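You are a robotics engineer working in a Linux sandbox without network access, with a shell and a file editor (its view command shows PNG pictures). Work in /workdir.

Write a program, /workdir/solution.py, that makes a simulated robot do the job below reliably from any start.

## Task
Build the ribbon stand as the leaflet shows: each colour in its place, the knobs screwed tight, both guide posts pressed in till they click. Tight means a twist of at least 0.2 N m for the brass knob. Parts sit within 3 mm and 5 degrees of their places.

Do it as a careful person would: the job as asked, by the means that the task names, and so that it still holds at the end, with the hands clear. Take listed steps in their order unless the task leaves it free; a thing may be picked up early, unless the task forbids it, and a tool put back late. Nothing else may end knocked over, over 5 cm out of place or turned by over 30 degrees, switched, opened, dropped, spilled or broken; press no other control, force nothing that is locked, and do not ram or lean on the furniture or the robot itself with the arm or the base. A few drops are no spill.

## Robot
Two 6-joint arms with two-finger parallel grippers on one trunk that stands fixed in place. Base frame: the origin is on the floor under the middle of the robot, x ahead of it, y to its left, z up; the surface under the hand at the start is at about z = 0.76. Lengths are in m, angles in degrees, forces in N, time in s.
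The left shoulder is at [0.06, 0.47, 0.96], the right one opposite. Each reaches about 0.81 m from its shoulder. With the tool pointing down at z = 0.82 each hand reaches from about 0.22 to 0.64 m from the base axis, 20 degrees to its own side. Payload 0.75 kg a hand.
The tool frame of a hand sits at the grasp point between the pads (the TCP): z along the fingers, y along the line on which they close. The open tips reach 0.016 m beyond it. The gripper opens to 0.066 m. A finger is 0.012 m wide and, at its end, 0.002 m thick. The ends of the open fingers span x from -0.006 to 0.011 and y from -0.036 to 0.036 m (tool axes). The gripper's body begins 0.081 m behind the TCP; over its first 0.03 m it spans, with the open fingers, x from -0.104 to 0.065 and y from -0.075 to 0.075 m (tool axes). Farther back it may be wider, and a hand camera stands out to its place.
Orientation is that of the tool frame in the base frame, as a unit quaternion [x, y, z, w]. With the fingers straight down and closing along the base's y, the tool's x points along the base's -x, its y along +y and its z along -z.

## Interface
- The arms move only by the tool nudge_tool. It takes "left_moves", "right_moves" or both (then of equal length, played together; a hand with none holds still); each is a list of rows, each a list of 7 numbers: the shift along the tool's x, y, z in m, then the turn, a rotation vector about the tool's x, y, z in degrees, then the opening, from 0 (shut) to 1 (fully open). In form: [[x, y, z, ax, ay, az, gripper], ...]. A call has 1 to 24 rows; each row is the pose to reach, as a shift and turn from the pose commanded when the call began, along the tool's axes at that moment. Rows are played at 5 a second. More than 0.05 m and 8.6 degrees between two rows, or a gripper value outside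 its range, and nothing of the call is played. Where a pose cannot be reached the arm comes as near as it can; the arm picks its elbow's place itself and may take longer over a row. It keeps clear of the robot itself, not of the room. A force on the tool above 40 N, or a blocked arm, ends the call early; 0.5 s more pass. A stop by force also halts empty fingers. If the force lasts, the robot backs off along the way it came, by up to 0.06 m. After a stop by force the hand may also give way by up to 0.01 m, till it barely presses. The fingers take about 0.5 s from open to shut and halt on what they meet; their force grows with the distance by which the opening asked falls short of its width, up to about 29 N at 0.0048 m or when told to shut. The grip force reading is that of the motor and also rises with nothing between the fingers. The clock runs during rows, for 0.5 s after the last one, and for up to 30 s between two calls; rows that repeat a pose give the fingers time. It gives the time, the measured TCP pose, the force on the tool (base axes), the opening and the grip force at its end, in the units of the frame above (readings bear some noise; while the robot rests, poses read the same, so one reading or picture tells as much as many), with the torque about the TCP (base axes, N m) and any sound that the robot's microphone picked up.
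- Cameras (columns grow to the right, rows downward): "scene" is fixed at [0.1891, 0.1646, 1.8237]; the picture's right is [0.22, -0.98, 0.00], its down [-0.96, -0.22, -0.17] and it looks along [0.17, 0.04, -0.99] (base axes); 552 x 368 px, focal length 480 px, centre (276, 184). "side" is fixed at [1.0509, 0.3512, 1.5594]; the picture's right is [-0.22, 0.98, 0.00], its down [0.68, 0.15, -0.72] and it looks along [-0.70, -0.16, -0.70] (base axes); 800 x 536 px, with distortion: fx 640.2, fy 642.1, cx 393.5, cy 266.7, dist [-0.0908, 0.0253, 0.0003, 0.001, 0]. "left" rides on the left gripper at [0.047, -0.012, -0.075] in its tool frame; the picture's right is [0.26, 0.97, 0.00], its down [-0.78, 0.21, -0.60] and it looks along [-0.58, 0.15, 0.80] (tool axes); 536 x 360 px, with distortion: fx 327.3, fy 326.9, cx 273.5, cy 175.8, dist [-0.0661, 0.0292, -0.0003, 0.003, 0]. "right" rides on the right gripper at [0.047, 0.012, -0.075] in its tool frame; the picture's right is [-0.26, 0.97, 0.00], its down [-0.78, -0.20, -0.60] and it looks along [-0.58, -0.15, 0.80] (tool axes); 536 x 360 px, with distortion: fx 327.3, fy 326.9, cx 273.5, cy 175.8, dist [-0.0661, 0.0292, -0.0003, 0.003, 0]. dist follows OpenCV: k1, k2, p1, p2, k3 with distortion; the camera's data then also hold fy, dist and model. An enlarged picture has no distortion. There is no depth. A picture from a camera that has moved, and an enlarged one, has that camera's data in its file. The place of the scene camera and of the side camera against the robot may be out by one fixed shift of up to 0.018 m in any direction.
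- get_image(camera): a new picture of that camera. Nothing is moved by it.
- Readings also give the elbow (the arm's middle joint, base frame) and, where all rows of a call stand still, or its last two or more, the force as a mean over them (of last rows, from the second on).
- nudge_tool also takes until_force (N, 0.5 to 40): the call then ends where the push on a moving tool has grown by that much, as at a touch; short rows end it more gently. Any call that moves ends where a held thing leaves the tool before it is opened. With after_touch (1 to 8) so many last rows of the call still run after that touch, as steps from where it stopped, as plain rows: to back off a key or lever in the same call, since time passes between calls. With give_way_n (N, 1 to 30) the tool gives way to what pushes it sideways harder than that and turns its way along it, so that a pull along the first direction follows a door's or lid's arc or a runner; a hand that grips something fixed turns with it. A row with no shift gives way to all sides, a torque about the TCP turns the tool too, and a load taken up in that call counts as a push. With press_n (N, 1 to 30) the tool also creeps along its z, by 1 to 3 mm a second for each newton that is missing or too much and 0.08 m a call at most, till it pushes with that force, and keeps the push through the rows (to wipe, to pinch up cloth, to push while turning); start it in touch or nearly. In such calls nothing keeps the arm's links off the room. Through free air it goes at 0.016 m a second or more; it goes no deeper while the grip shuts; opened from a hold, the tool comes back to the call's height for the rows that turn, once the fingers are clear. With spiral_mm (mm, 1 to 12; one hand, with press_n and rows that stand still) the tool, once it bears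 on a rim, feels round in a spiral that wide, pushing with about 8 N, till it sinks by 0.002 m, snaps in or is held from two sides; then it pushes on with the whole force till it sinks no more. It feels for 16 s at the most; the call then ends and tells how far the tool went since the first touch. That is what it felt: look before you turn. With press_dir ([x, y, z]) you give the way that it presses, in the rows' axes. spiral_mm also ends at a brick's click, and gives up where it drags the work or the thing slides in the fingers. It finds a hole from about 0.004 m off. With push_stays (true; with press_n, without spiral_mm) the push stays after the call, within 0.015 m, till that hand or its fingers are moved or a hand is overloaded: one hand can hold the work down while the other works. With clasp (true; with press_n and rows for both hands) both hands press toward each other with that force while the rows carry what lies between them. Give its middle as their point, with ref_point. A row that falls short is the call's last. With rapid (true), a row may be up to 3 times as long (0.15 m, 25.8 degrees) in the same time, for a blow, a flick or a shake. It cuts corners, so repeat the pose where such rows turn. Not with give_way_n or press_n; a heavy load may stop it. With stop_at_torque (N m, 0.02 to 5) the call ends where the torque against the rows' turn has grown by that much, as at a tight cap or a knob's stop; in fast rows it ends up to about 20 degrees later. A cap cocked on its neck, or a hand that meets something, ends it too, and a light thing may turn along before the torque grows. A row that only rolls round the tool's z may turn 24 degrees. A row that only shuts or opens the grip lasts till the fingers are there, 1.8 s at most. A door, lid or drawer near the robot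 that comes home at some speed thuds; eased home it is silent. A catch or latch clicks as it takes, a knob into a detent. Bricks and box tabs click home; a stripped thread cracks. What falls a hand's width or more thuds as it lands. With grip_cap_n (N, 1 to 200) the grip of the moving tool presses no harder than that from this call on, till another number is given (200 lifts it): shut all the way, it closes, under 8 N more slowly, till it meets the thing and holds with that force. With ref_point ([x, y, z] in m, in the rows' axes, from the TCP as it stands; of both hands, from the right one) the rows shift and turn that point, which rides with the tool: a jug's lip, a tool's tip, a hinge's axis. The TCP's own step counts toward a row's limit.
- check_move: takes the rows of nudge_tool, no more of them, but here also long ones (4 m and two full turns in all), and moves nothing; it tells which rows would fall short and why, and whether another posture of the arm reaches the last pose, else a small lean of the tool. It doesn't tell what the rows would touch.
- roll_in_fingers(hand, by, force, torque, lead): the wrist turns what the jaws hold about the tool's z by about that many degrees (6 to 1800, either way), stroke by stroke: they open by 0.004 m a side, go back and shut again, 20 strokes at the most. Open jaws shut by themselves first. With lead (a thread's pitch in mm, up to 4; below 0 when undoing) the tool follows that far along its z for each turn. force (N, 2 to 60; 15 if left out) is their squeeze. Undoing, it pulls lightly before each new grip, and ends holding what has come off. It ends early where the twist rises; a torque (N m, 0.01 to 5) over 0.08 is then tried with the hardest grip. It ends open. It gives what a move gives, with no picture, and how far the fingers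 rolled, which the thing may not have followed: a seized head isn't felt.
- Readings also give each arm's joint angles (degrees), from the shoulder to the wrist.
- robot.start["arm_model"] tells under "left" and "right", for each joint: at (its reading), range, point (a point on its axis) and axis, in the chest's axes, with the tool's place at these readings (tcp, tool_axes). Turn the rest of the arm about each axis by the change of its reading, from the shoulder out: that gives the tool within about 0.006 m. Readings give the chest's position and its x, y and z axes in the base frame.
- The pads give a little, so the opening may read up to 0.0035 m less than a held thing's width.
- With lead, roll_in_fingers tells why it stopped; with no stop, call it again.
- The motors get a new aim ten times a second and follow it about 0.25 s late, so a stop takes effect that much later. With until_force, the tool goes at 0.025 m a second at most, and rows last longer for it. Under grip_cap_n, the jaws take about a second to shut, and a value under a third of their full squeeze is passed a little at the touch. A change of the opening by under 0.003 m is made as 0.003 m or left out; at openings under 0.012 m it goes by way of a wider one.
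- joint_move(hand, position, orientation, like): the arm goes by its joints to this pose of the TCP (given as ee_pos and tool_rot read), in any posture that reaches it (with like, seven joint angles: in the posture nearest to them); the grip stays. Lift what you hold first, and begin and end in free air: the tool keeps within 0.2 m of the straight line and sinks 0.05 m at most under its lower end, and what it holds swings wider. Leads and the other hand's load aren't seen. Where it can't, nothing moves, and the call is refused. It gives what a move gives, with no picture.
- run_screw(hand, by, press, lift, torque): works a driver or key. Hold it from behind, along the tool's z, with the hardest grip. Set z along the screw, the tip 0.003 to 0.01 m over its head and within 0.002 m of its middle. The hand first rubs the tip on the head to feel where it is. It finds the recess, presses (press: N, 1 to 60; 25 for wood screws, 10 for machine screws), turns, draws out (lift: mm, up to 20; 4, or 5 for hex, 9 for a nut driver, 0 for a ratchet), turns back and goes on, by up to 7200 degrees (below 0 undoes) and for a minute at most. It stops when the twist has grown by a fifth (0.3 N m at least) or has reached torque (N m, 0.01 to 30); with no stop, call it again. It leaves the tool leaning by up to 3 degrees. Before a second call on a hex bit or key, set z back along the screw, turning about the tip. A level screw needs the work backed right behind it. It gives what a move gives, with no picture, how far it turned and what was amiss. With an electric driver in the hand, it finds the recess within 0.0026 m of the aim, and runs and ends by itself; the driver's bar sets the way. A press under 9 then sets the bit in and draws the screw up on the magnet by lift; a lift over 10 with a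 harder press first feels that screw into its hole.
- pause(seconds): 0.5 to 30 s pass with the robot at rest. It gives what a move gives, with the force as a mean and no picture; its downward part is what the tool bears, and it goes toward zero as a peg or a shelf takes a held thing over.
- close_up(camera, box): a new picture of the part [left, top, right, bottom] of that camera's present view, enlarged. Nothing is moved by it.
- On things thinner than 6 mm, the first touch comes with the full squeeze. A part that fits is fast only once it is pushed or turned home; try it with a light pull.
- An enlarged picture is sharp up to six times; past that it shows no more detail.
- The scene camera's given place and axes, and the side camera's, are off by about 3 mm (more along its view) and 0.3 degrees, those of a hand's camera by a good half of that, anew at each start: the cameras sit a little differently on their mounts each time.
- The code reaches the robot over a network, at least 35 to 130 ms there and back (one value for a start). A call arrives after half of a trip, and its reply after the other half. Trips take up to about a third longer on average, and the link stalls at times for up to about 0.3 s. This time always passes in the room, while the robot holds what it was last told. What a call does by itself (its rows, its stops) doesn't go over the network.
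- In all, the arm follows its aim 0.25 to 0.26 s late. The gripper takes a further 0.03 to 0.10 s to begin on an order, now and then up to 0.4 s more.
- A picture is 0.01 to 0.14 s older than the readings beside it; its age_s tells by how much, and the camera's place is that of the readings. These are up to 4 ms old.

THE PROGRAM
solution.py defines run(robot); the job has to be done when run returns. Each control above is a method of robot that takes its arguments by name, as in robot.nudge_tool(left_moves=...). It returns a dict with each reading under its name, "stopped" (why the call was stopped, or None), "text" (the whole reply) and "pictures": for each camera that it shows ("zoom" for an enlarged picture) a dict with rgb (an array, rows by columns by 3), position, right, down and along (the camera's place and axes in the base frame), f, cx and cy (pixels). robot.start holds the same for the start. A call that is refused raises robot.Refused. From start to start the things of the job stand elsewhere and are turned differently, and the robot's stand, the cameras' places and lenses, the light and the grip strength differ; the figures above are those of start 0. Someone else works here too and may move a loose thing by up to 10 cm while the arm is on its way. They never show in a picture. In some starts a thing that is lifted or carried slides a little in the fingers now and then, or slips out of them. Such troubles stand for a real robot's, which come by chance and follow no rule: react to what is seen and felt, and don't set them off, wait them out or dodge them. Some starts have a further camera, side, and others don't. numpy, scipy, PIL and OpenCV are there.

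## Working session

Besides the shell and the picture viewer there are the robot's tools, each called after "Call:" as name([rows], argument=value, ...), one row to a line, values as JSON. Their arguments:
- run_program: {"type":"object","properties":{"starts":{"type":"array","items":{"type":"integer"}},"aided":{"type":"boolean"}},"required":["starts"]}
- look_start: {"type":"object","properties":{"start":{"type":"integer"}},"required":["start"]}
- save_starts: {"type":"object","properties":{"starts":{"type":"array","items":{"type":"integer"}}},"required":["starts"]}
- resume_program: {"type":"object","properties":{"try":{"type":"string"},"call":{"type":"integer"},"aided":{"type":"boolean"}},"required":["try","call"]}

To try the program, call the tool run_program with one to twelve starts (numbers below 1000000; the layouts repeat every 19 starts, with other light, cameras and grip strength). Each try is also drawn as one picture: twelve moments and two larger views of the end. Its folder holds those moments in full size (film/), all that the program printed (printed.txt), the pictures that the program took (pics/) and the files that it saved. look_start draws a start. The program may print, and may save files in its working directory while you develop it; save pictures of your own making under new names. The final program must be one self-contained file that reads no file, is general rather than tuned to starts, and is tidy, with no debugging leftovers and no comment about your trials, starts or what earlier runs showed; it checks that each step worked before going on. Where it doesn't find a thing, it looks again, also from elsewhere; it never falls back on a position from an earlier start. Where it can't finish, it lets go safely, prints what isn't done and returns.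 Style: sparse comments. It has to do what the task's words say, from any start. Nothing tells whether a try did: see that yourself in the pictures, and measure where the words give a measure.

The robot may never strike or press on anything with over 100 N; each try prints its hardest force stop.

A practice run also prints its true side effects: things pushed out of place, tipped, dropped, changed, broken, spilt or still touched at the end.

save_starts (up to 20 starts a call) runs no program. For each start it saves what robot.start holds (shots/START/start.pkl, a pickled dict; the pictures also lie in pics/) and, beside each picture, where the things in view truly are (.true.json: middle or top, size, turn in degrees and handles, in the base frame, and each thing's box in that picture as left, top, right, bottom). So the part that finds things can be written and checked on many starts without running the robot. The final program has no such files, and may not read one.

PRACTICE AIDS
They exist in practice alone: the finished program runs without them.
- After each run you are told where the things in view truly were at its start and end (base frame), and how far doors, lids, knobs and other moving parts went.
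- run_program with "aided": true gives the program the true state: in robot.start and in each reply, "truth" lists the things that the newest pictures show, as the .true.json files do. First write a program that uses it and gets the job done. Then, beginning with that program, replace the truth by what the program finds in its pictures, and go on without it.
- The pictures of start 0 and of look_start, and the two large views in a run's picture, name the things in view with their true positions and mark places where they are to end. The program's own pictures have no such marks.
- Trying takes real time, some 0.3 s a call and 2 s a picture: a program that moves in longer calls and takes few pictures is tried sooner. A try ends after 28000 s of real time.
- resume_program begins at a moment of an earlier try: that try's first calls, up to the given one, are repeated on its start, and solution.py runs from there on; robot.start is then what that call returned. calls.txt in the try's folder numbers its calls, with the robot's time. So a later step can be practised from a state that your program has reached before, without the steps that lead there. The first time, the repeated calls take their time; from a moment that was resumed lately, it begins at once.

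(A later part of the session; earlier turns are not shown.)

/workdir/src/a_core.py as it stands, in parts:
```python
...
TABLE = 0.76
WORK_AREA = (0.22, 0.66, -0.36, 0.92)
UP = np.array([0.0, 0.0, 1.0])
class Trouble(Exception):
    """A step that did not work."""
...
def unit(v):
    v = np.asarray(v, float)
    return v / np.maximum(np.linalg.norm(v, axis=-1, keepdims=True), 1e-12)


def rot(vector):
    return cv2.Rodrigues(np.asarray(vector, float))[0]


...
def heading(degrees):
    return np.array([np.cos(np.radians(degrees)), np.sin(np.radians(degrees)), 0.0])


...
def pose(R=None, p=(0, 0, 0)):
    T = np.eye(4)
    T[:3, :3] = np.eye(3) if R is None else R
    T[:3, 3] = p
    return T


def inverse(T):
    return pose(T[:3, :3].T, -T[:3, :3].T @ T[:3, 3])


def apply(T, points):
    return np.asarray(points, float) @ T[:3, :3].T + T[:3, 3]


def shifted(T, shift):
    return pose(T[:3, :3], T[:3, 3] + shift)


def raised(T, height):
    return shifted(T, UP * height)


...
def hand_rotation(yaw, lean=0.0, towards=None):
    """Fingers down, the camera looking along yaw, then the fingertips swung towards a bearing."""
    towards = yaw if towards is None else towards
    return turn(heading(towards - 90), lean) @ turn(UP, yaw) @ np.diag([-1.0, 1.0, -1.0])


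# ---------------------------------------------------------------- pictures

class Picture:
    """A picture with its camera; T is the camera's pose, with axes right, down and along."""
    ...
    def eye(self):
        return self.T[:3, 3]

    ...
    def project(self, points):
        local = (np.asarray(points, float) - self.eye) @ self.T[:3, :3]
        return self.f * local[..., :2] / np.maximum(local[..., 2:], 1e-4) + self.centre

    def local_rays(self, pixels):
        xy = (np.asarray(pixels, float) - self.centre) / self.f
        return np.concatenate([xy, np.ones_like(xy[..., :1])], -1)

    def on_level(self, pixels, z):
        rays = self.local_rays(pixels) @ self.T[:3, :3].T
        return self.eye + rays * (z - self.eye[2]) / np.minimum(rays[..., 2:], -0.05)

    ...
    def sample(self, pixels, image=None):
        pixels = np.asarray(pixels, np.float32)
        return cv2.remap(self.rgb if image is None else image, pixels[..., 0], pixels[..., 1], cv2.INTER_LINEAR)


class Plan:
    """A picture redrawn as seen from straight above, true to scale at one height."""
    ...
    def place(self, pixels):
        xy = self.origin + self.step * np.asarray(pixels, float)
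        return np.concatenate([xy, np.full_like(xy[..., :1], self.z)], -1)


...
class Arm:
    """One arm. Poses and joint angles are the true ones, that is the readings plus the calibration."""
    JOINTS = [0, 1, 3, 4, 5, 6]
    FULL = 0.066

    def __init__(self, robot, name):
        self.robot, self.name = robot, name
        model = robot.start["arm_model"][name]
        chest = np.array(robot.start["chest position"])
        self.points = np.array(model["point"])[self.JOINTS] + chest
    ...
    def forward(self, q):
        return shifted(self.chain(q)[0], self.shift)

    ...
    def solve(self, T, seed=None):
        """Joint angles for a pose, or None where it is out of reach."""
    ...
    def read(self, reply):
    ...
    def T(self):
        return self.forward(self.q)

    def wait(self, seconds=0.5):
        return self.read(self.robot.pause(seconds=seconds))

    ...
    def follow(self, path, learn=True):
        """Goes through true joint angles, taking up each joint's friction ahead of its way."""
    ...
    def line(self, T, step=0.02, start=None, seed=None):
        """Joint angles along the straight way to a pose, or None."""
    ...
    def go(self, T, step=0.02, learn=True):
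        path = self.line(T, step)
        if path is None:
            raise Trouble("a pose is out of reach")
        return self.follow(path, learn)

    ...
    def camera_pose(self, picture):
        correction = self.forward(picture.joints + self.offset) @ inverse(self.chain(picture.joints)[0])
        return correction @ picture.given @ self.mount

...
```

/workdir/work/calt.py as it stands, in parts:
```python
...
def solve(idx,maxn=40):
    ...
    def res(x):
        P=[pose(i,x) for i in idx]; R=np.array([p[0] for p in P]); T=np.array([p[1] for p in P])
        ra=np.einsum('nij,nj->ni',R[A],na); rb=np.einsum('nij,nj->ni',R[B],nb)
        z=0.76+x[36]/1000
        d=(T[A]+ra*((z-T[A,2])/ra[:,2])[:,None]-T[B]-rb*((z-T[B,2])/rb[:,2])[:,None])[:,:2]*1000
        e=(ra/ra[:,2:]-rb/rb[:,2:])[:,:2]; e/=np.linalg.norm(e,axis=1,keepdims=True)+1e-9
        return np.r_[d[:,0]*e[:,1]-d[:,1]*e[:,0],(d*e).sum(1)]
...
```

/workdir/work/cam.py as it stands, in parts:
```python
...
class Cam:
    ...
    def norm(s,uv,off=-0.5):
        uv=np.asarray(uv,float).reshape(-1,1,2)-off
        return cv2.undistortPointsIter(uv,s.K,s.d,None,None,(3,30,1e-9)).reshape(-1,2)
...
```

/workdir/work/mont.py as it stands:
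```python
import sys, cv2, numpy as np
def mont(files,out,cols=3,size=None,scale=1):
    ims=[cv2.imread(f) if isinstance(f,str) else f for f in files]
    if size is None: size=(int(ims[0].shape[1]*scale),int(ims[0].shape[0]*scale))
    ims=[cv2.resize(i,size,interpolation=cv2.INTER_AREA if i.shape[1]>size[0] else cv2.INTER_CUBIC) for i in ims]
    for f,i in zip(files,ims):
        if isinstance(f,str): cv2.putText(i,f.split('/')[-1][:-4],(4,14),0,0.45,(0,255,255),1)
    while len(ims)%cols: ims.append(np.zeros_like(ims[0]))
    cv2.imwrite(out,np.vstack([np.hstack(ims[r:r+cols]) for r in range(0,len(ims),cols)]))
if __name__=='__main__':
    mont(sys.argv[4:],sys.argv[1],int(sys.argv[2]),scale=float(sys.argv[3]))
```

View /workdir/work/a.png

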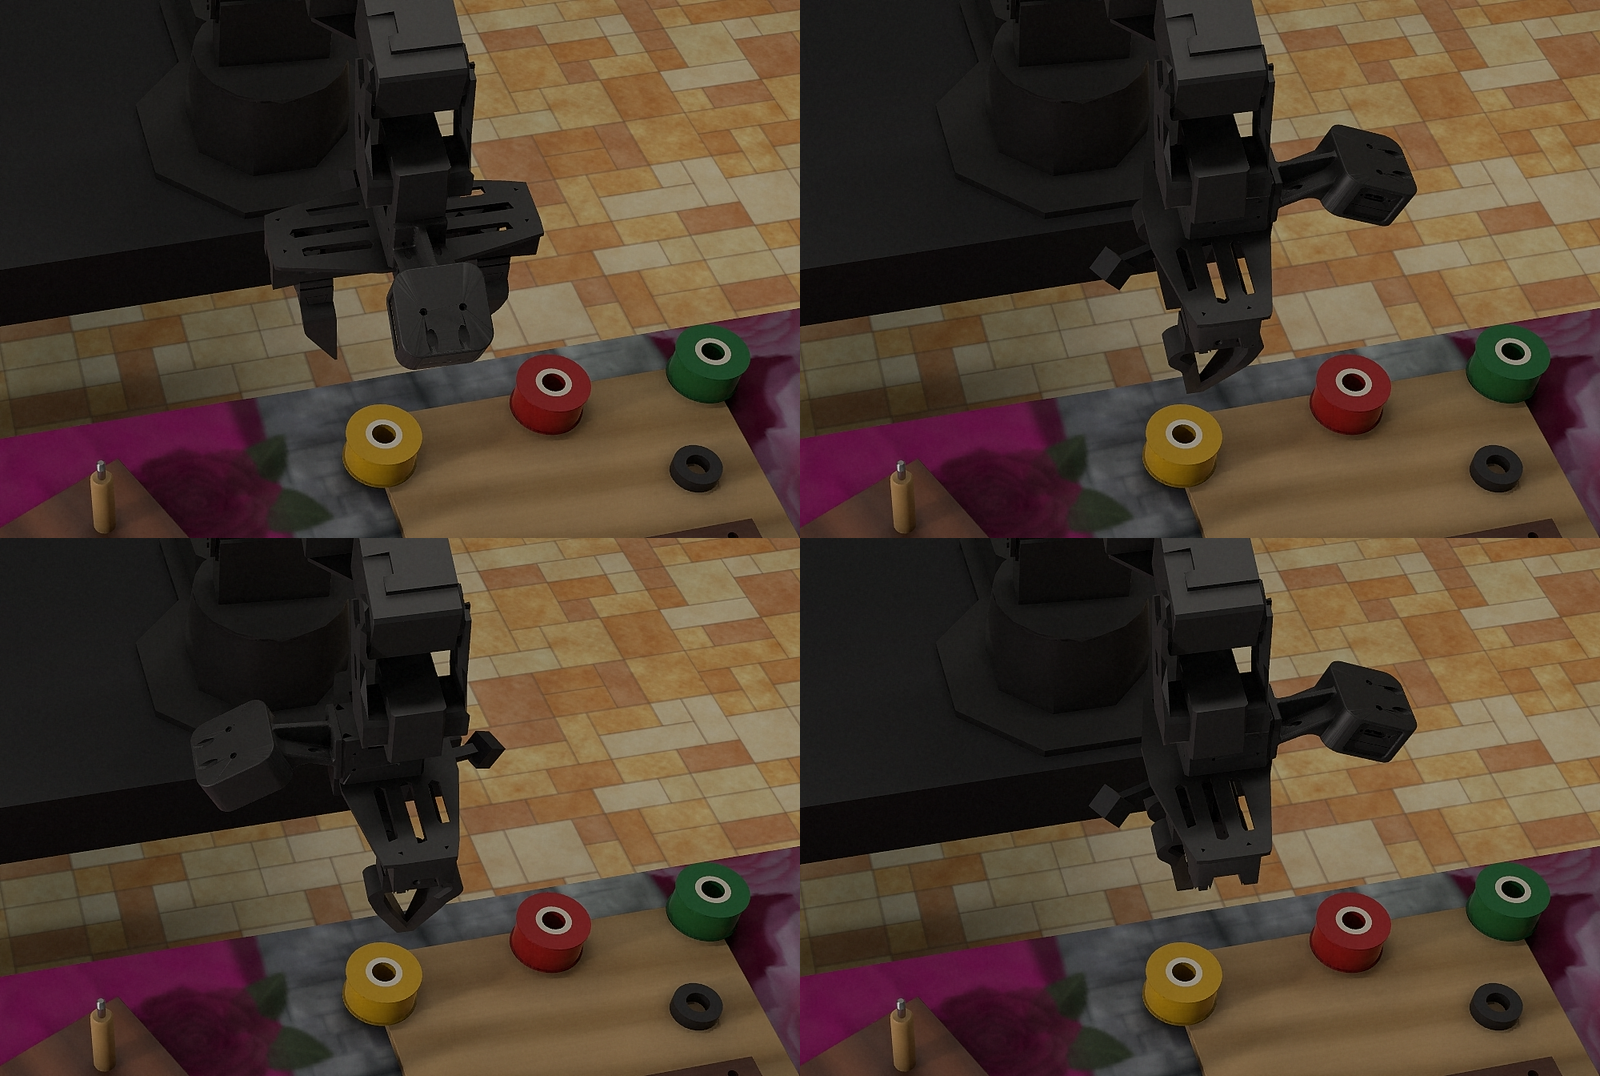

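View /workdir/work/b.png

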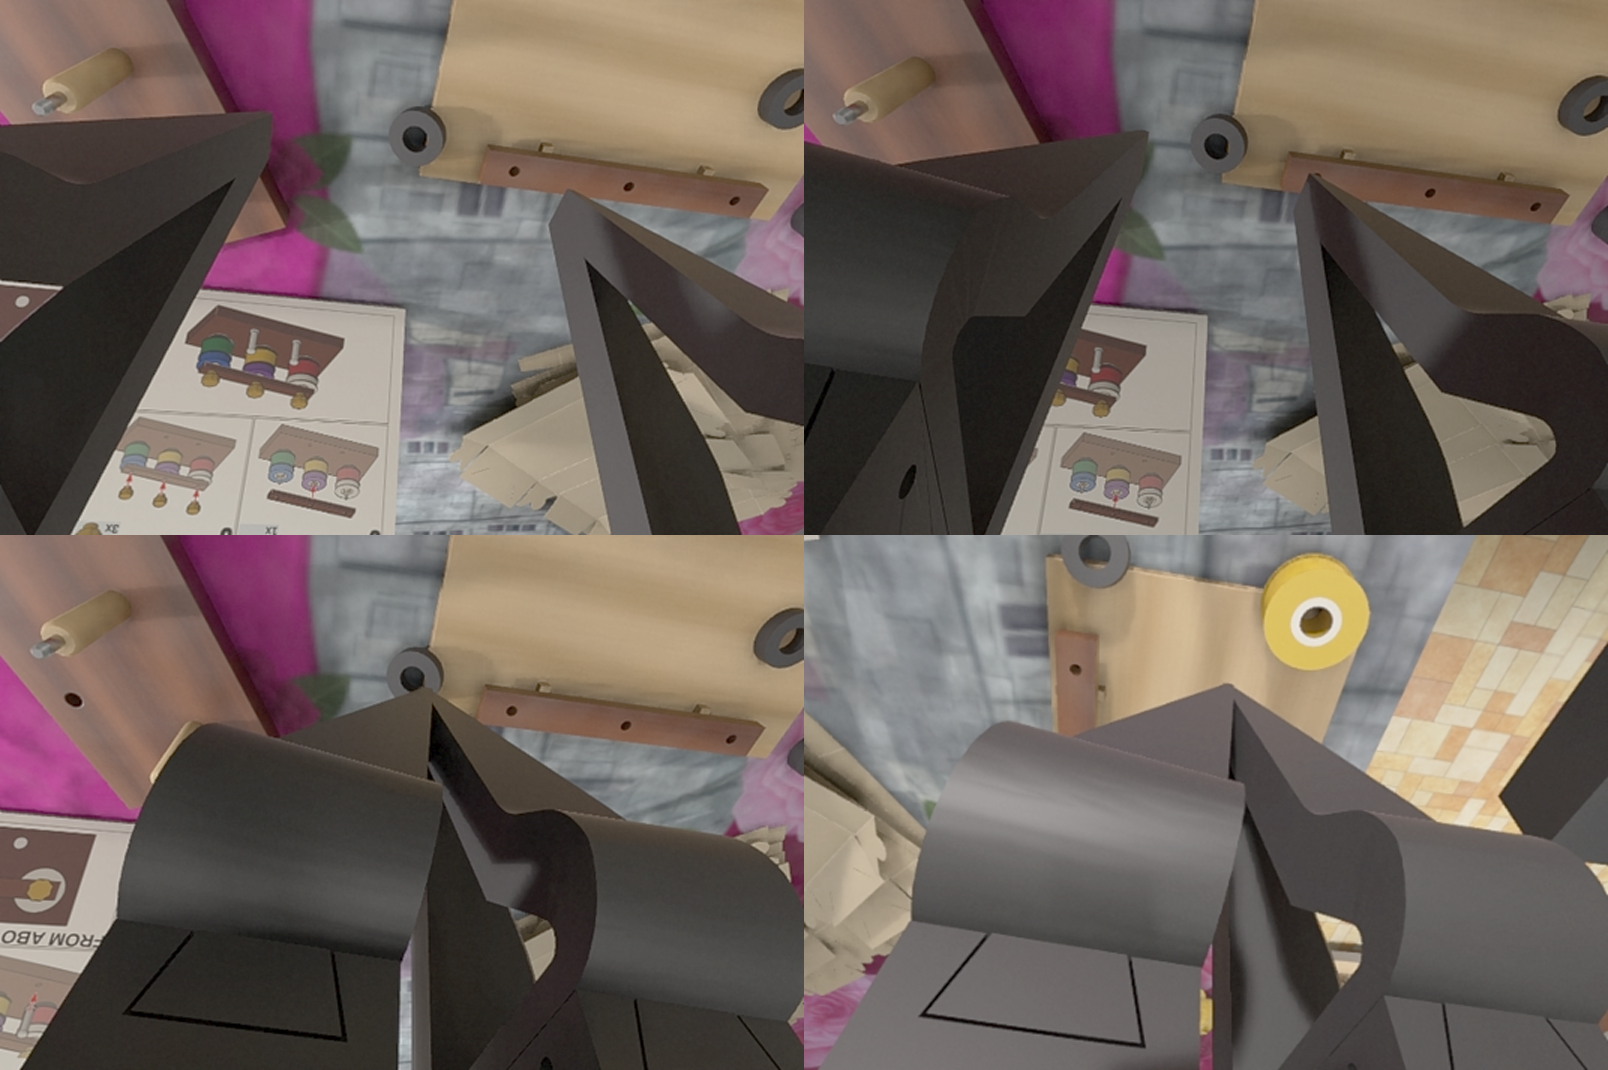

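```bash
cd /workdir; cat > work/fing.py <<'E'
import pickle,glob,sys
exec(open('src/a_core.py').read())
np.set_printoptions(precision=1,suppress=True,linewidth=170)
o=pickle.load(open(glob.glob('runs/008*/log.pkl')[0],'rb'))
from scipy.spatial.transform import Rotation as Rot
def cam(k):
    r,p=o[k]; P=Picture(p); T=pose(Rot.from_quat(r['left_tool_rot']).as_matrix(),r['left_ee_pos'])
    P.T=inverse(T)@P.given; P.T[:3,3]+=np.array([0.3,-1.2,-3.1])/1000; P.w=r['left_width']; return P
C={k:cam(k) for k in('hand0','hand3','hand4')}
print([(c.T[:3,3]*1000,c.w) for c in C.values()])
def tri(obs,side):
    A=np.zeros((3,3));b=np.zeros(3)
    for k,(u,v) in obs.items():
        c=C[k]; u%=804; v%=535
        d=unit(c.T[:3,:3]@c.local_rays([u/1.5-.17,v/1.5-.17])); e=c.eye-[0,side*c.w/2,0]
        M=np.eye(3)-np.outer(d,d);A+=M;b+=M@e
    return np.linalg.solve(A,b)*1000
print('R tip+x',tri({'hand0':(569,189),'hand3':(1310,174),'hand4':(430,684)},1))
print('R tip-x',tri({'hand0':(550,223),'hand3':(1294,208)},1))
print('L tip+x',tri({'hand0':(271,114),'hand3':(1148,131),'hand4':(430,684)},-1))
print('L tip-x',tri({'hand0':(268,163),'hand3':(1145,175)},-1))
print('R notch',tri({'hand0':(584,257),'hand3':(1322,243),'hand4':(430,762)},1))
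print('R inner knee',tri({'hand0':(745,414),'hand3':(1440,393),'hand4':(486,901)},1))
print('R outer junction',tri({'hand3':(1545,313),'hand4':(616,818)},1))
print('L bulge inner top',tri({'hand3':(1010,195),'hand4':(441,783)},-1))
print('L bulge inner bottom',tri({'hand3':(918,381),'hand4':(401,961)},-1))
# body from the side camera
def scam(k,off):
    r,p=o[k]; P=Picture(p); P.T=shifted(P.given,np.array([4,1,-12])/1000)
    am=pickle.load(open('shots/13/start.pkl','rb'))
    class Rb: start=am
    a=Arm(Rb,'left'); a.offset=np.array([0.85,.1,-.4,-3.77,.9,-2.9]); a.read(r)
    P.T=inverse(a.T)@P.T; return P
S=[scam(f'side{k}',0) for k in (0,1,2,5)]
def tri2(obs):
    A=np.zeros((3,3));b=np.zeros(3)
    for k,(u,v) in obs.items():
        c=S[k]; d=unit(c.T[:3,:3]@c.local_rays([u%800,v%538])); M=np.eye(3)-np.outer(d,d);A+=M;b+=M@c.eye
    return np.linalg.solve(A,b)*1000
print('d405 mid top',tri2({0:(442,306),1:(1378,152),2:(220,746)}))
print('cube',tri2({1:(1110,268),2:(487,750)}))
print('rail end',tri2({0:(535,205),2:(418,858)}),tri2({0:(268,228),1:(1235,318)}))
boxes=[((-25,-75,-112),(25,75,-81)),((34,-24,-96),(65,0,-70)),((-104,-22,-150),(-56,22,-98)),((-30,-25,-200),(25,25,-110))]
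ims=[]
for P in S:
    im=(255*(P.rgb[:,:,::-1]/255.)**0.6).astype(np.uint8).copy()
    for lo,hi in boxes:
        V=np.array(list(itertools.product(*zip(lo,hi))))/1000; U=P.project(V)
        for i,j in itertools.combinations(range(8),2):
            if bin(i^j).count('1')==1: cv2.line(im,tuple(U[i].astype(int)),tuple(U[j].astype(int)),(0,255,0),1)
    ims.append(im[20:440,150:650])
cv2.imwrite('work/a.png',np.hstack(ims[:3]))
E
python3 work/fing.py
```

```text
[(array([ 48.8, -13.9, -78.6]), 0.0659), (array([ 48.9, -14. , -78.6]), 0.0359), (array([ 48.5, -13.9, -78.8]), 0.0)]
R tip+x [ 9.9 -0.1 15.6]
R tip-x [ 1.6 -1.4 13.3]
L tip+x [10.8 -0.3 14.1]
L tip-x [ 1.5  0.5 11.7]
R notch [ 2.6  1.9 -1.3]
R inner knee [ 12.7   3.9 -44.9]
R outer junction [ 19.6  19.7 -34.2]
L bulge inner top [ 29.   -6.4 -48.7]
L bulge inner bottom [ 22.3  -7.7 -60.5]
d405 mid top [ -97.    -0.7 -117.1]
cube [ 54.4 -13.  -69. ]
rail end [ -6.1  73.  -87.2] [  1.2 -78.2 -91.3]
```

View /workdir/work/a.png

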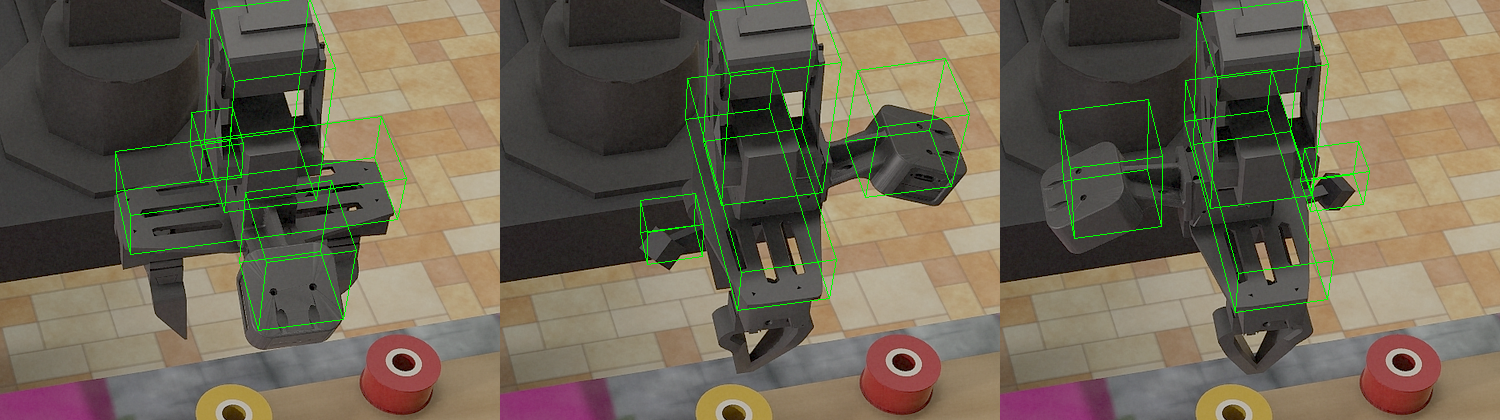

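```bash
cd /workdir; cat > src/b_calib.py <<'E'


# ---------------------------------------------------------------- overhead camera and calibration

class Overhead:
    def __init__(self, robot):
        self.robot = robot
        self.whole = Picture(robot.start["pictures"]["scene"])
        self.T = self.whole.given

    def enlarge(self, box):
        picture = Picture(self.robot.close_up(camera="scene", box=[int(v) for v in box])["pictures"]["zoom"])
        picture.T = self.T
        return picture

    def look(self, point, zoom=6):
        self.whole.T = self.T
        half = self.whole.size / zoom / 2
        middle = np.clip(self.whole.project(point), half, self.whole.size - half)
        return self.enlarge(np.r_[np.round(middle - half), np.round(middle + half)])

    def survey(self, zoom=4):
        """The work area in one large picture, joined from enlarged ones."""
        self.whole.T = self.T
        spots = Plan(self.whole, TABLE, WORK_AREA, 0.02).pixels.reshape(-1, 2)
        size = self.whole.size
        joined = Picture(self.robot.start["pictures"]["scene"])
        joined.T, joined.f, joined.centre = self.T, joined.f * zoom, (joined.centre + 0.5) * zoom - 0.5
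        joined.rgb = np.zeros((size[1] * zoom, size[0] * zoom, 3), np.uint8)
        for column, row in itertools.product(range(zoom), repeat=2):
            low, high = size * [column, row] // zoom, size * [column + 1, row + 1] // zoom
            if not ((spots > low - 3) & (spots < high + 3)).all(1).any():
                continue
            tile = self.enlarge(np.r_[low, high])
            pixels = np.stack(np.meshgrid(*(np.arange(a * zoom, b * zoom) for a, b in zip(low, high))), -1)
            source = np.clip((pixels - joined.centre) * tile.f / joined.f + tile.centre, 0, tile.size - 1)
            joined.rgb[low[1] * zoom:high[1] * zoom, low[0] * zoom:high[0] * zoom] = tile.sample(source)
        return joined


def landmarks(picture):
    """Spots of texture on the table: their pixels, rough places and descriptors."""
    area = np.array(WORK_AREA) + [0, 0.15, -0.05, 0.05]
    if picture.arm:
        area = np.clip(np.repeat(picture.eye[:2], 2) + [-0.42, 0.42, -0.42, 0.42], area[[0, 0, 2, 2]], area[[1, 1, 3, 3]])
    plan = Plan(picture, TABLE, area, 0.0007)
    valid = plan.valid & ((plan.points - picture.eye) @ picture.T[:3, 2] > 0.05)
    if picture.arm:
        valid &= picture.sample(plan.pixels, finger_mask(picture)) == 0
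    grey = np.log(cv2.cvtColor(plan.rgb, cv2.COLOR_RGB2GRAY).astype(np.float32) + 15)
    weight = valid.astype(np.float32)
    grey -= cv2.GaussianBlur(grey * weight, (0, 0), 20) / (cv2.GaussianBlur(weight, (0, 0), 20) + 1e-6)
    grey = np.clip(128 + 260 * grey * weight, 0, 255).astype(np.uint8)
    sift = cv2.SIFT_create(nfeatures=3000 if picture.arm else 12000, contrastThreshold=0.012)
    spots, descriptors = sift.detectAndCompute(grey, cv2.erode(valid.astype(np.uint8), np.ones((13, 13))))
    if not spots:
        return np.zeros((0, 2)), np.zeros((0, 3)), np.zeros((0, 128), np.float32)
    places = plan.place([spot.pt for spot in spots])
    return picture.project(places), places, np.sqrt(descriptors / descriptors.sum(1, keepdims=True))


def common_landmarks(a, b):
    if min(len(a[0]), len(b[0])) < 20:
        return None
    distance = np.linalg.norm(a[1][:, None, :2].astype(np.float32) - b[1][:, :2].astype(np.float32), axis=2)
    likeness = np.where(distance < 0.11, a[2] @ b[2].T, 0)
    rows, best = np.arange(len(likeness)), likeness.argmax(1)
    first, mutual = likeness[rows, best], likeness.argmax(0)[best] == rows
    likeness[rows, best] = 0
    good = np.nonzero(mutual & (first > 0.85) & (1 - first < 0.64 * (1 - likeness.max(1))))[0]
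    if len(good) < 14:
        return None
    H, inliers = cv2.findHomography(a[1][good, :2] * 1000, b[1][best[good], :2] * 1000, cv2.RANSAC, 4.0)
    if H is None or inliers.sum() < 14:
        return None
    good = np.random.default_rng(0).permutation(good[inliers.ravel() > 0])[:80]
    return a[0][good], b[0][best[good]]


def calibrate(arms, overhead, pictures):
    """Finds joint offsets and camera mounts such that all pictures agree on the table's texture."""
    found = [landmarks(picture) for picture in pictures]
    first, second, rays_a, rays_b = [], [], [], []
    for i, j in itertools.combinations(range(len(pictures)), 2):
        common = common_landmarks(found[i], found[j])
        if common:
            first += [i] * len(common[0])
            second += [j] * len(common[0])
            rays_a.append(pictures[i].local_rays(common[0]))
            rays_b.append(pictures[j].local_rays(common[1]))
    for arm in arms:
        if sum(pictures[i].arm is arm for i in set(first + second)) < 6:
            raise Trouble("too few pictures of the %s hand match" % arm.name)
    rays_a, rays_b = np.vstack(rays_a), np.vstack(rays_b)

    def adopt(x):
        for arm, y in zip(arms, x[:30].reshape(2, 15)):
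            arm.offset, arm.mount, arm.shift = y[:6], pose(rot(np.radians(y[9:12])), y[6:9] / 1000), y[12:] / 1000
        given = overhead.whole.given
        overhead.T = pose(rot(np.radians(x[33:36])) @ given[:3, :3], given[:3, 3] + x[30:33] / 1000)
        for picture in pictures:
            picture.T = picture.arm.camera_pose(picture) if picture.arm else overhead.T
        return np.array([picture.T for picture in pictures])

    def misfit(x):
        poses, hits, slopes = adopt(x), [], []
        for index, rays in ((first, rays_a), (second, rays_b)):
            way = np.einsum("nij,nj->ni", poses[index, :3, :3], rays)
            slopes.append(way[:, :2] / way[:, 2:])
            hits.append(poses[index, :2, 3] + slopes[-1] * (TABLE + x[36] / 1000 - poses[index, 2, 3:]))
        miss, parallax = 1000 * (hits[0] - hits[1]), unit(slopes[0] - slopes[1])
        return np.r_[miss[:, 0] * parallax[:, 1] - miss[:, 1] * parallax[:, 0], (miss * parallax).sum(1)]

    per_arm = np.r_[1, 1, 1, 3, 3, 3, 2, 2, 3, [0.2] * 3, [0.3] * 3]
    spread = np.r_[per_arm, per_arm, [12] * 3, [0.3] * 3, 3]
    x, count = np.zeros(37), len(first)
    for scale in (30, 20, 10, 5, 3, 2, 1, 1, 0.6, 0.6, 0.6, 0.6, 0.6, 0.6):
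        r = misfit(x)
        slope = np.array([(misfit(x + d) - r) / 0.01 for d in 0.01 * np.eye(37)]).T
        weight = 1 / (1 + (r / scale) ** 2) ** 2
        weight[count:] *= weight[:count]
        weight *= 0.2 / scale ** 2
        x = x - np.linalg.solve(slope.T @ (slope * weight[:, None]) + np.diag(spread ** -2),
                                slope.T @ (weight * r) + x / spread ** 2)
    error = np.median(np.abs(misfit(x)[:count]))
    log("calibration", count, round(error, 2), x)
    if error > 1.2:
        raise Trouble("the pictures do not agree")
    return TABLE + x[36] / 1000
E
cat > work/t_geo2.py <<'E'

import pickle, time
np.set_printoptions(precision=2,suppress=True,linewidth=170)
def log(*a): print(*a)
def finger_mask(picture):
    mask=np.zeros(picture.rgb.shape[:2],np.uint8)
    T=picture.arm.forward(picture.joints+picture.arm.offset)
    for s in(-1,1):
        V=np.array([(x,s*(picture.opening/2+y),z) for z,xs,ys in((17,(-2,12),(-2,4)),(-35,(-26,22),(-1,22)),(-50,(-28,30),(0,30))) for x in xs for y in np.array(ys)/1000])*[.001,1,.001]
        cv2.fillConvexPoly(mask,cv2.convexHull(picture.project(apply(T,V)).astype(np.int32)),255)
    return mask
VIEWS={'left':[(0.36,0.70,0.95,-90,0,0),(0.44,0.62,0.94,-130,15,20),(0.30,0.55,0.97,10,0,0),(0.40,0.42,0.94,95,0,0),(0.46,0.40,0.95,-80,20,-90),(0.34,0.30,0.99,20,0,0),(0.47,0.30,0.94,150,0,0),(0.40,0.20,0.94,-100,0,0),(0.30,0.16,0.95,-20,10,-50),(0.42,0.06,0.94,70,0,0),(0.44,-0.02,0.95,-140,22,-50),(0.33,0.02,0.93,-50,0,0),(0.36,0.50,0.95,60,20,120)],
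'right':[(0.30,-0.25,0.96,40,0,0),(0.44,-0.22,0.94,120,0,0),(0.38,-0.10,0.93,80,0,0),(0.47,-0.06,0.94,170,18,45),(0.32,-0.02,0.95,0,0,0),(0.42,0.04,0.94,-80,18,55),(0.45,-0.08,0.95,-110,0,0),(0.36,-0.16,0.97,60,20,0),(0.30,-0.05,0.94,-30,15,120)]}
def run(robot):
    t=time.time()
    L,R=Arm(robot,'left'),Arm(robot,'right'); O=Overhead(robot)
    def jgo(a,T):
        q=a.solve(T)
        if q is None: print('unreachable',T[:3,3]); return False
        a.follow([q]); return True
    def park(a):
        s=1 if a is L else -1
        jgo(a,pose(hand_rotation(s*90),[0.05,s*0.78,1.12]))
    park(R);park(L)
    pics=[O.survey()]
    for a in (R,L):
        for x,y,z,yaw,lean,to in VIEWS[a.name]:
            if jgo(a,pose(hand_rotation(yaw,lean,to),[x,y,z])):
                a.wait(); pics.append(a.look())
        if a is R: park(a)
    print(time.time()-t)
    z=calibrate((L,R),O,pics); print(time.time()-t)
    out={'pics':[(p.rgb,p.T,p.f,p.centre) for p in pics]}
    def shot(name,target,dist,yaw,lean=0,zooms=(1,3.5)):
        Rr=hand_rotation(yaw,lean)
        eye=np.array([0.047,-0.012,-0.075]); d=unit([-0.42,0.13,0.9])
        T=pose(Rr,np.array(target)-Rr@(eye+d*dist))
        if L.solve(T) is None: print('no',name); return
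        L.go(raised(L.T,max(0,0.93-L.T[2,3]))); jgo(L,raised(T,max(0,0.93-T[2,3]))); L.go(T); L.wait(1)
        p=L.look(); c=p.project(target)*1.05-[268*.05,180*.05]
        out[name+'_w']=(p.rgb,p.T,p.f,p.centre)
        for zz in zooms[1:]:
            h=np.array([268,180])/zz; c=np.clip(c,h,[536,360]-h)
            p=L.look([int(v) for v in np.r_[c-h,c+h]]); out[name]=(p.rgb,p.T,p.f,p.centre)
    b=np.array([0.472,0.291,0]); u=heading(25); v=heading(115)
    for k,(yaw,lean) in enumerate(((25,0),(-65,25),(-65,50),(100,10))):
        shot(f'spindle{k}',b-0.08*u*(k!=1 and k!=2)+0.02*v+[0,0,0.845],0.14,yaw,lean)
    shot('hole0',b-0.04*u-0.038*v+[0,0,0.78],0.2,60,0); shot('hole1',b-0.04*u-0.038*v+[0,0,0.78],0.2,-30,0)
    for k,(yaw,lean) in enumerate(((0,0),(-90,30))):
        shot(f'red{k}',[0.342,0.627,0.785],0.2,yaw+90*(k==1)*2,lean,(1,2.2))
        shot(f'ring{k}',[0.425,0.713,0.775],0.17,yaw+90*(k==1)*2,lean)
        shot(f'bar{k}',[0.494,0.625,0.786],0.16,yaw,lean/2)
        shot(f'purple{k}',[0.372,0.106,0.776],0.19,yaw-20,lean*1.4,(1,2.2))
    for k,(yaw,lean) in enumerate(((-20,0),(-60,25),(-110,48))):
        shot(f'knob{k}',[0.395,0.038,0.78],0.16 if k<2 else 0.24,yaw,lean)
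        shot(f'post{k}',[0.46,-0.005,0.776],0.19 if k<2 else 0.26,[-30,-78,-78][k],[5,20,35][k],(1,2.6))
        shot(f'postb{k}',[0.515,0.071,0.776],0.19,[-46,-46,-10][k],[0,25,10][k],(1,2.6))
    L.go(raised(L.T,0.1))
    S=Picture(robot.get_image(camera='side')['pictures']['side'])
    p=np.array([0.42,0.42,0.95]); e=unit(S.eye-p); hz=unit(np.cross(UP,e)); dn=np.cross(hz,e); dn*=-np.sign(dn[2])
    for k,Rr in enumerate((np.array([np.cross(e,dn),e,dn]).T,np.array([-e,np.cross(dn,-e),dn]).T)):
        if jgo(L,pose(Rr,p)):
            L.wait(1); c=S.project(apply(L.T,[0,0,-0.05]))
            z=Picture(robot.close_up(camera='side',box=[int(c[0]-105),int(c[1]-70),int(c[0]+105),int(c[1]+70)])['pictures']['zoom'])
            out[f'finger{k}']=(z.rgb,inverse(L.T)@z.T,z.f,z.centre)
    pickle.dump(out,open('log.pkl','wb'))
E
cat src/a_core.py src/b_calib.py work/t_geo2.py > solution.py
```

```text
(no output)
```

Call:
run_program(starts=[13])

```text
start 13: the program ran to its end; ended at 331 s after 227 calls; force stops 0; side effects: none; picture: runs/009_start13/film.png
truly, at the start (base frame, m): ribbon stand base middle [0.472, 0.291, 0.808], turned 25.0 degrees; spacer ring middle [0.507, 0.806, 0.765], turned 127.0 degrees; wide red reel middle [0.342, 0.627, 0.782], turned 0.0 degrees; narrow white reel middle [0.559, 0.125, 0.776], turned -175.0 degrees; spacer ring middle [0.425, 0.713, 0.773], turned 33.0 degrees; wide yellow reel middle [0.363, 0.487, 0.782], turned 7.0 degrees; narrow purple reel middle [0.372, 0.106, 0.776], turned -93.0 degrees; spacer ring middle [0.486, 0.478, 0.771], turned 14.0 degrees; wide green reel middle [0.338, 0.758, 0.782], turned 37.0 degrees; narrow blue reel middle [0.452, 0.101, 0.776], turned -93.0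 degrees; top bar middle [0.494, 0.625, 0.781], turned -90.0 degrees; brass knob middle [0.395, 0.038, 0.778], turned 172.0 degrees; brass knob middle [0.525, -0.053, 0.778], turned -18.0 degrees; brass knob middle [0.515, -0.004, 0.778], turned 96.0 degrees; guide post middle [0.46, -0.005, 0.776], turned -168.0 degrees; guide post middle [0.515, 0.071, 0.776], turned -136.0 degrees
truly, at the end (base frame, m): ribbon stand base middle [0.472, 0.291, 0.808], turned 25.0 degrees; spacer ring middle [0.507, 0.806, 0.765], turned 127.0 degrees; wide red reel middle [0.342, 0.627, 0.782], turned 0.0 degrees; narrow white reel middle [0.559, 0.125, 0.776], turned -175.0 degrees; spacer ring middle [0.425, 0.713, 0.773], turned 33.0 degrees; wide yellow reel middle [0.363, 0.487, 0.782], turned 7.0 degrees; narrow purple reel middle [0.372, 0.106, 0.776], turned -93.0 degrees; spacer ring middle [0.486, 0.478, 0.771], turned 14.0 degrees; wide green reel middle [0.338, 0.758, 0.782], turned 37.0 degrees; narrow blue reel middle [0.452, 0.101, 0.776], turned -93.0 degrees; top bar middle [0.494, 0.625, 0.781], turned -90.0 degrees; brass knob middle [0.395, 0.038, 0.778], turned 172.0 degrees; brass knob middle [0.525, -0.053, 0.778], turned -18.0 degrees; brass knob middle [0.515, -0.004, 0.778], turned 96.0 degrees; guide post middle [0.46, -0.005, 0.776], turned -168.0 degrees; guide post middle [0.515, 0.071, 0.776], turned -136.0 degrees
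unreachable [0.47 0.3  0.94]
52.47534894943237
calibration 4930 0.54 [  0.74   0.3   -0.48  -3.74   0.88  -2.97  -0.89   1.78  -3.31   0.06   0.02   0.04   0.04  -0.32   0.01   1.64  -0.27   0.43  -3.23  -2.7   -1.31   0.08  -1.08  -0.04
  -0.13  -0.04  -0.03  -0.04   0.32   0.     3.26   3.63 -10.3   -0.01   0.2    0.54  -0.94]
85.76360058784485
unreachable [0.42 0.42 0.95]
```

```bash
cd /workdir; python3 - <<'E'
import pickle,cv2,sys,glob
sys.path.insert(0,'work')
from mont import mont
import numpy as np
o=pickle.load(open(sorted(glob.glob('runs/009*/log.pkl'))[-1],'rb'))
print(list(o))
g=lambda a:(255*(a/255.)**0.8).astype(np.uint8)
def im(k):
    i=g(o[k][0][:,:,::-1]).copy(); cv2.putText(i,k,(4,14),0,0.5,(0,255,255),1); return i
mont([im(k) for k in ('spindle0','spindle1','spindle2','hole0','red1','ring1','bar0','purple1','knob0','knob2','post0','post1')],'work/a.png',3)
E
```

```text
['pics', 'spindle0_w', 'spindle0', 'spindle1_w', 'spindle1', 'spindle2_w', 'spindle2', 'spindle3_w', 'spindle3', 'hole0_w', 'hole0', 'hole1_w', 'hole1', 'red0_w', 'red0', 'ring0_w', 'ring0', 'bar0_w', 'bar0', 'purple0_w', 'purple0', 'red1_w', 'red1', 'ring1_w', 'ring1', 'bar1_w', 'bar1', 'purple1_w', 'purple1', 'knob0_w', 'knob0', 'post0_w', 'post0', 'postb0_w', 'postb0', 'knob1_w', 'knob1', 'post1_w', 'post1', 'postb1_w', 'postb1', 'knob2_w', 'knob2', 'post2_w', 'post2', 'postb2_w', 'postb2', 'finger1']
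```

View /workdir/work/a.png

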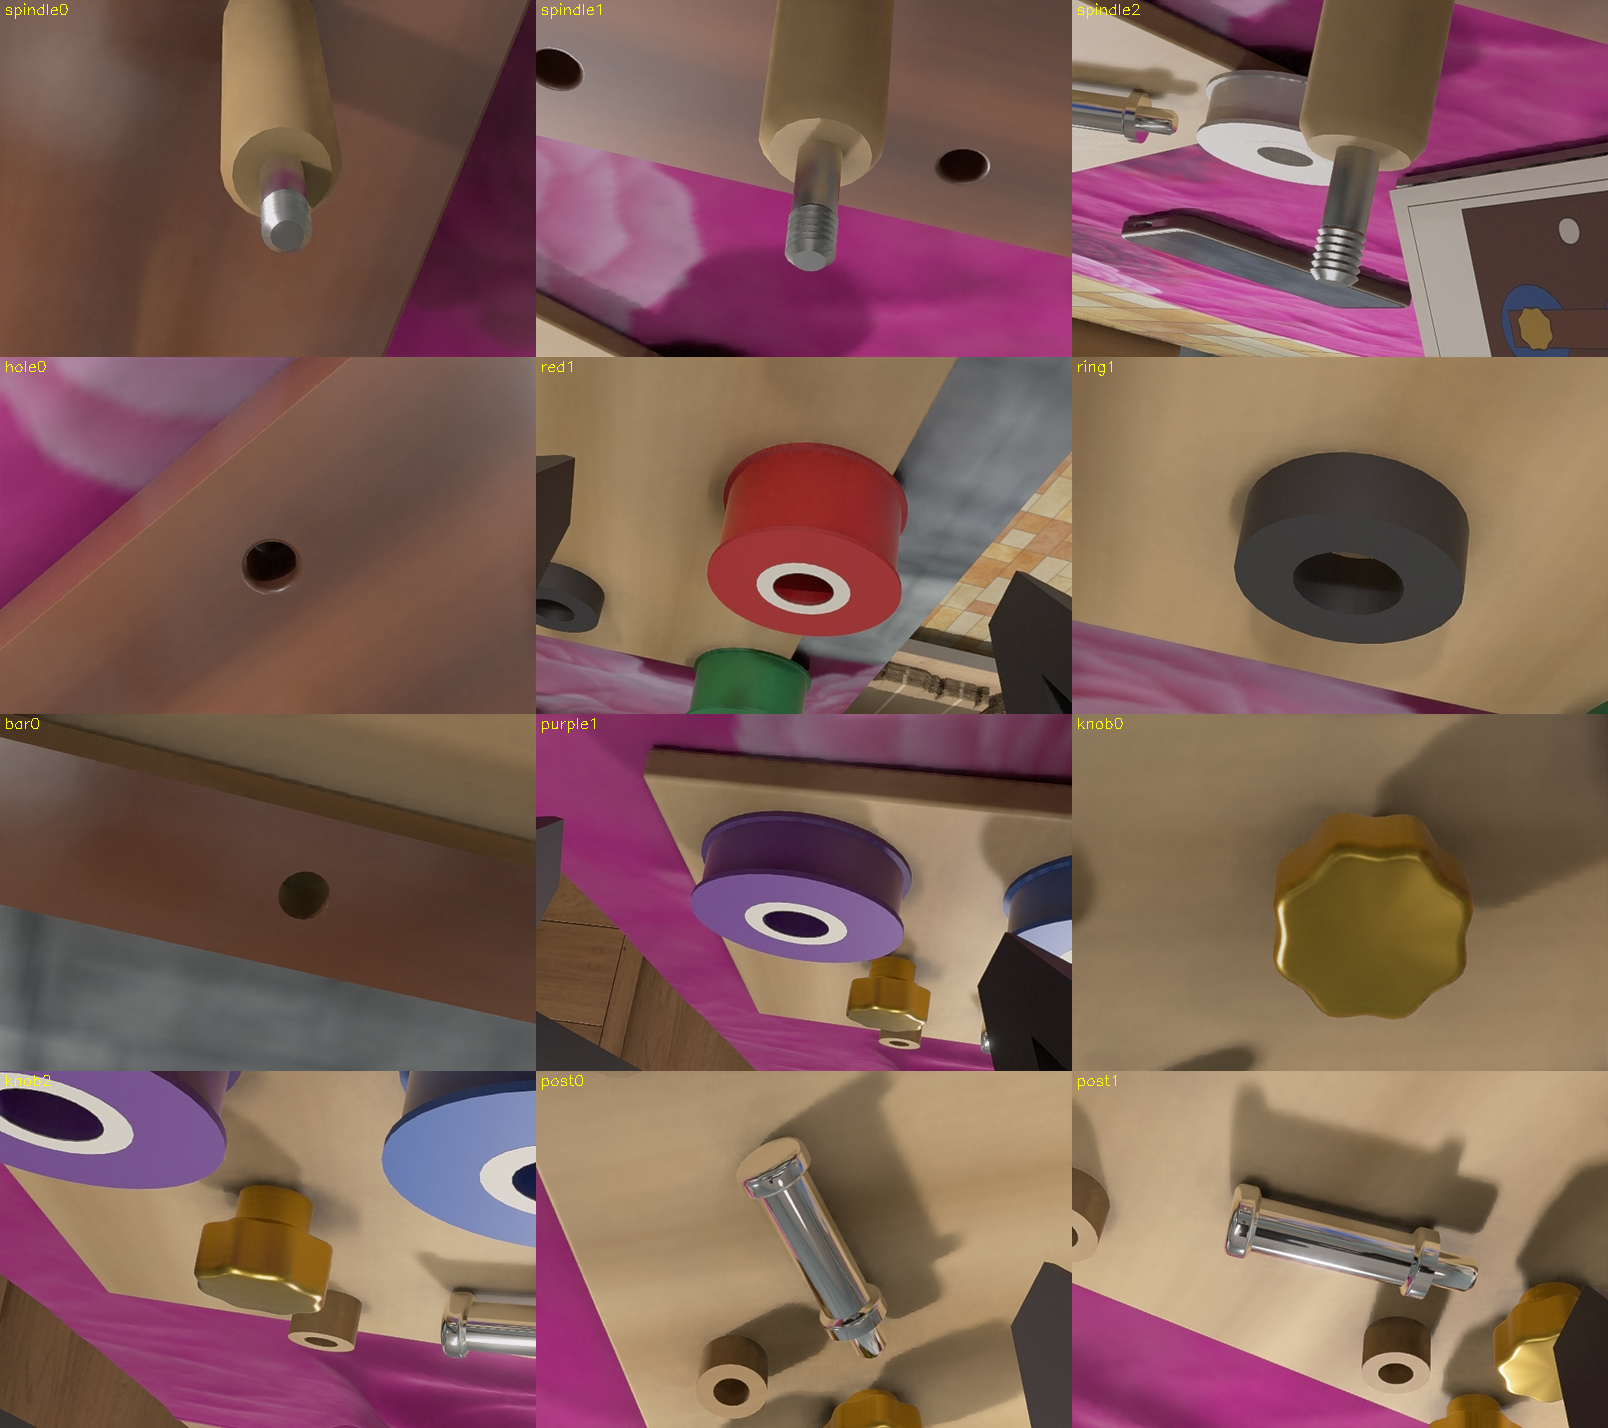

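```bash
cd /workdir; cat > work/dev.py <<'E'
import pickle,glob,sys,os
for f in sorted(glob.glob('/workdir/src/*.py')): exec(compile(open(f).read(),f,'exec'))
np.set_printoptions(precision=2,suppress=True,linewidth=170)
sys.path.insert(0,'/workdir/work')
from mont import mont
def P(t):
    p=Picture.__new__(Picture); p.rgb,p.T,p.f,p.centre=t[:4]; p.given=p.T; p.arm=None; p.fingers=t[4] if len(t)>4 else None; return p
def gam(a,g=0.8): return (255*(a[:,:,::-1]/255.)**g).astype(np.uint8).copy()
def grid(p,o,u,v,w,h,s=12,name=''):
    a,b=np.meshgrid(np.arange(-w*s//2,w*s//2)/s,-np.arange(-h*s//2,h*s//2)/s)
    im=gam(p.sample(p.project(o+(a[...,None]*u+b[...,None]*v)/1000)))
    ov=im.copy()
    for k in range(-100,101,5):
        c=(0,255,255) if k==0 else (0,255,0)
        x=w*s//2+k*s; y=h*s//2-k*s
        cv2.line(ov,(x,0),(x,h*s),c,1); cv2.line(ov,(0,y),(w*s,y),c,1)
    im=cv2.addWeighted(im,0.7,ov,0.3,0); cv2.putText(im,name,(4,14),0,0.5,(0,255,255),1)
    return im
E
cat > work/meas.py <<'E'
exec(open('work/dev.py').read())
o=pickle.load(open(glob.glob('runs/009*/log.pkl')[0],'rb'))
b=np.array([0.472,0.291,0]); u=heading(25); v=heading(115)
def tri(obs):
    A=np.zeros((3,3));bb=np.zeros(3)
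    for k,(x,y) in obs.items():
        c=P(o[k]); d=unit(c.T[:3,:3]@c.local_rays([x%536,y%357])); M=np.eye(3)-np.outer(d,d);A+=M;bb+=M@c.eye
    return np.linalg.solve(A,bb)
tip=tri({'spindle1':(811,260),'spindle2':(1333,282)}); print('tip',tip*1000,(tip-b)@u*1000,(tip-b)@v*1000)
def side(k,c,**kw):
    p=P(o[k]); h=unit(np.cross(UP,p.eye-c)); return grid(p,c,h,UP,44,44,name=k)
X,Y=np.eye(3)[:2]
kn=P(o['knob0']).on_level([1370%536,935%357],0.788); print(kn)
ims=[side('spindle2',tip-[0,0,0.015]),side('knob2',kn-[0,0,0.01]),grid(P(o['knob0']),kn,X,Y,44,44)]
for k,px,z in(('hole0',(271,566),0.779),('bar0',(303,895),0.785),('ring1',(1348,583),0.778),('red1',(803,588),0.796),('post0',(731,1391),0.779)):
    p=P(o[k]); c=p.on_level([px[0]%536,px[1]%357],z); print(k,c*1000,(c-b)@u*1000,(c-b)@v*1000); ims.append(grid(p,c,X,Y,44,44,name=k))
ims.append(grid(P(o['spindle1']),tip-[0,0,0.019],X,Y,44,44))
mont(ims,'work/a.png',3)
c=np.array([0.46,-0.005,0.775]); a=heading(-168)
ims=[]
for k in('post1','post2'):
    p=P(o[k]); ims.append(grid(p,c,a,unit(np.cross(a,p.eye-c)),70,30,11,k))
c=np.array([0.515,0.071,0.775]); a=heading(-136)
for k in('postb0','postb1'):
    p=P(o[k]); ims.append(grid(p,c,a,unit(np.cross(a,p.eye-c)),70,30,11,k))
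p=P(o['finger1']);ims.append(grid(p,np.array([0,0,-0.035]),np.array([0,0,1.]),Y,154,66*1,5))
mont(ims,'work/b.png',2)
E
python3 work/meas.py
```

```text
tip [464.38 311.96 856.84] 1.9517169792848383 22.215159077422882
[0.4  0.04 0.79]
hole0 [451.55 243.99 779.  ] -38.4012664908319 -33.95847239341535
bar0 [491.38 630.41 785.  ] 161.00360295073463 299.415527774019
ring1 [421.33 716.79 778.  ] 134.0286895122637 407.3141695800473
red1 [338.66 631.8  796.  ] 23.175874040349075 365.2197992072447
post0 [491.82 -30.84 779.  ] -118.05065236070008 -300.0590041280438
```

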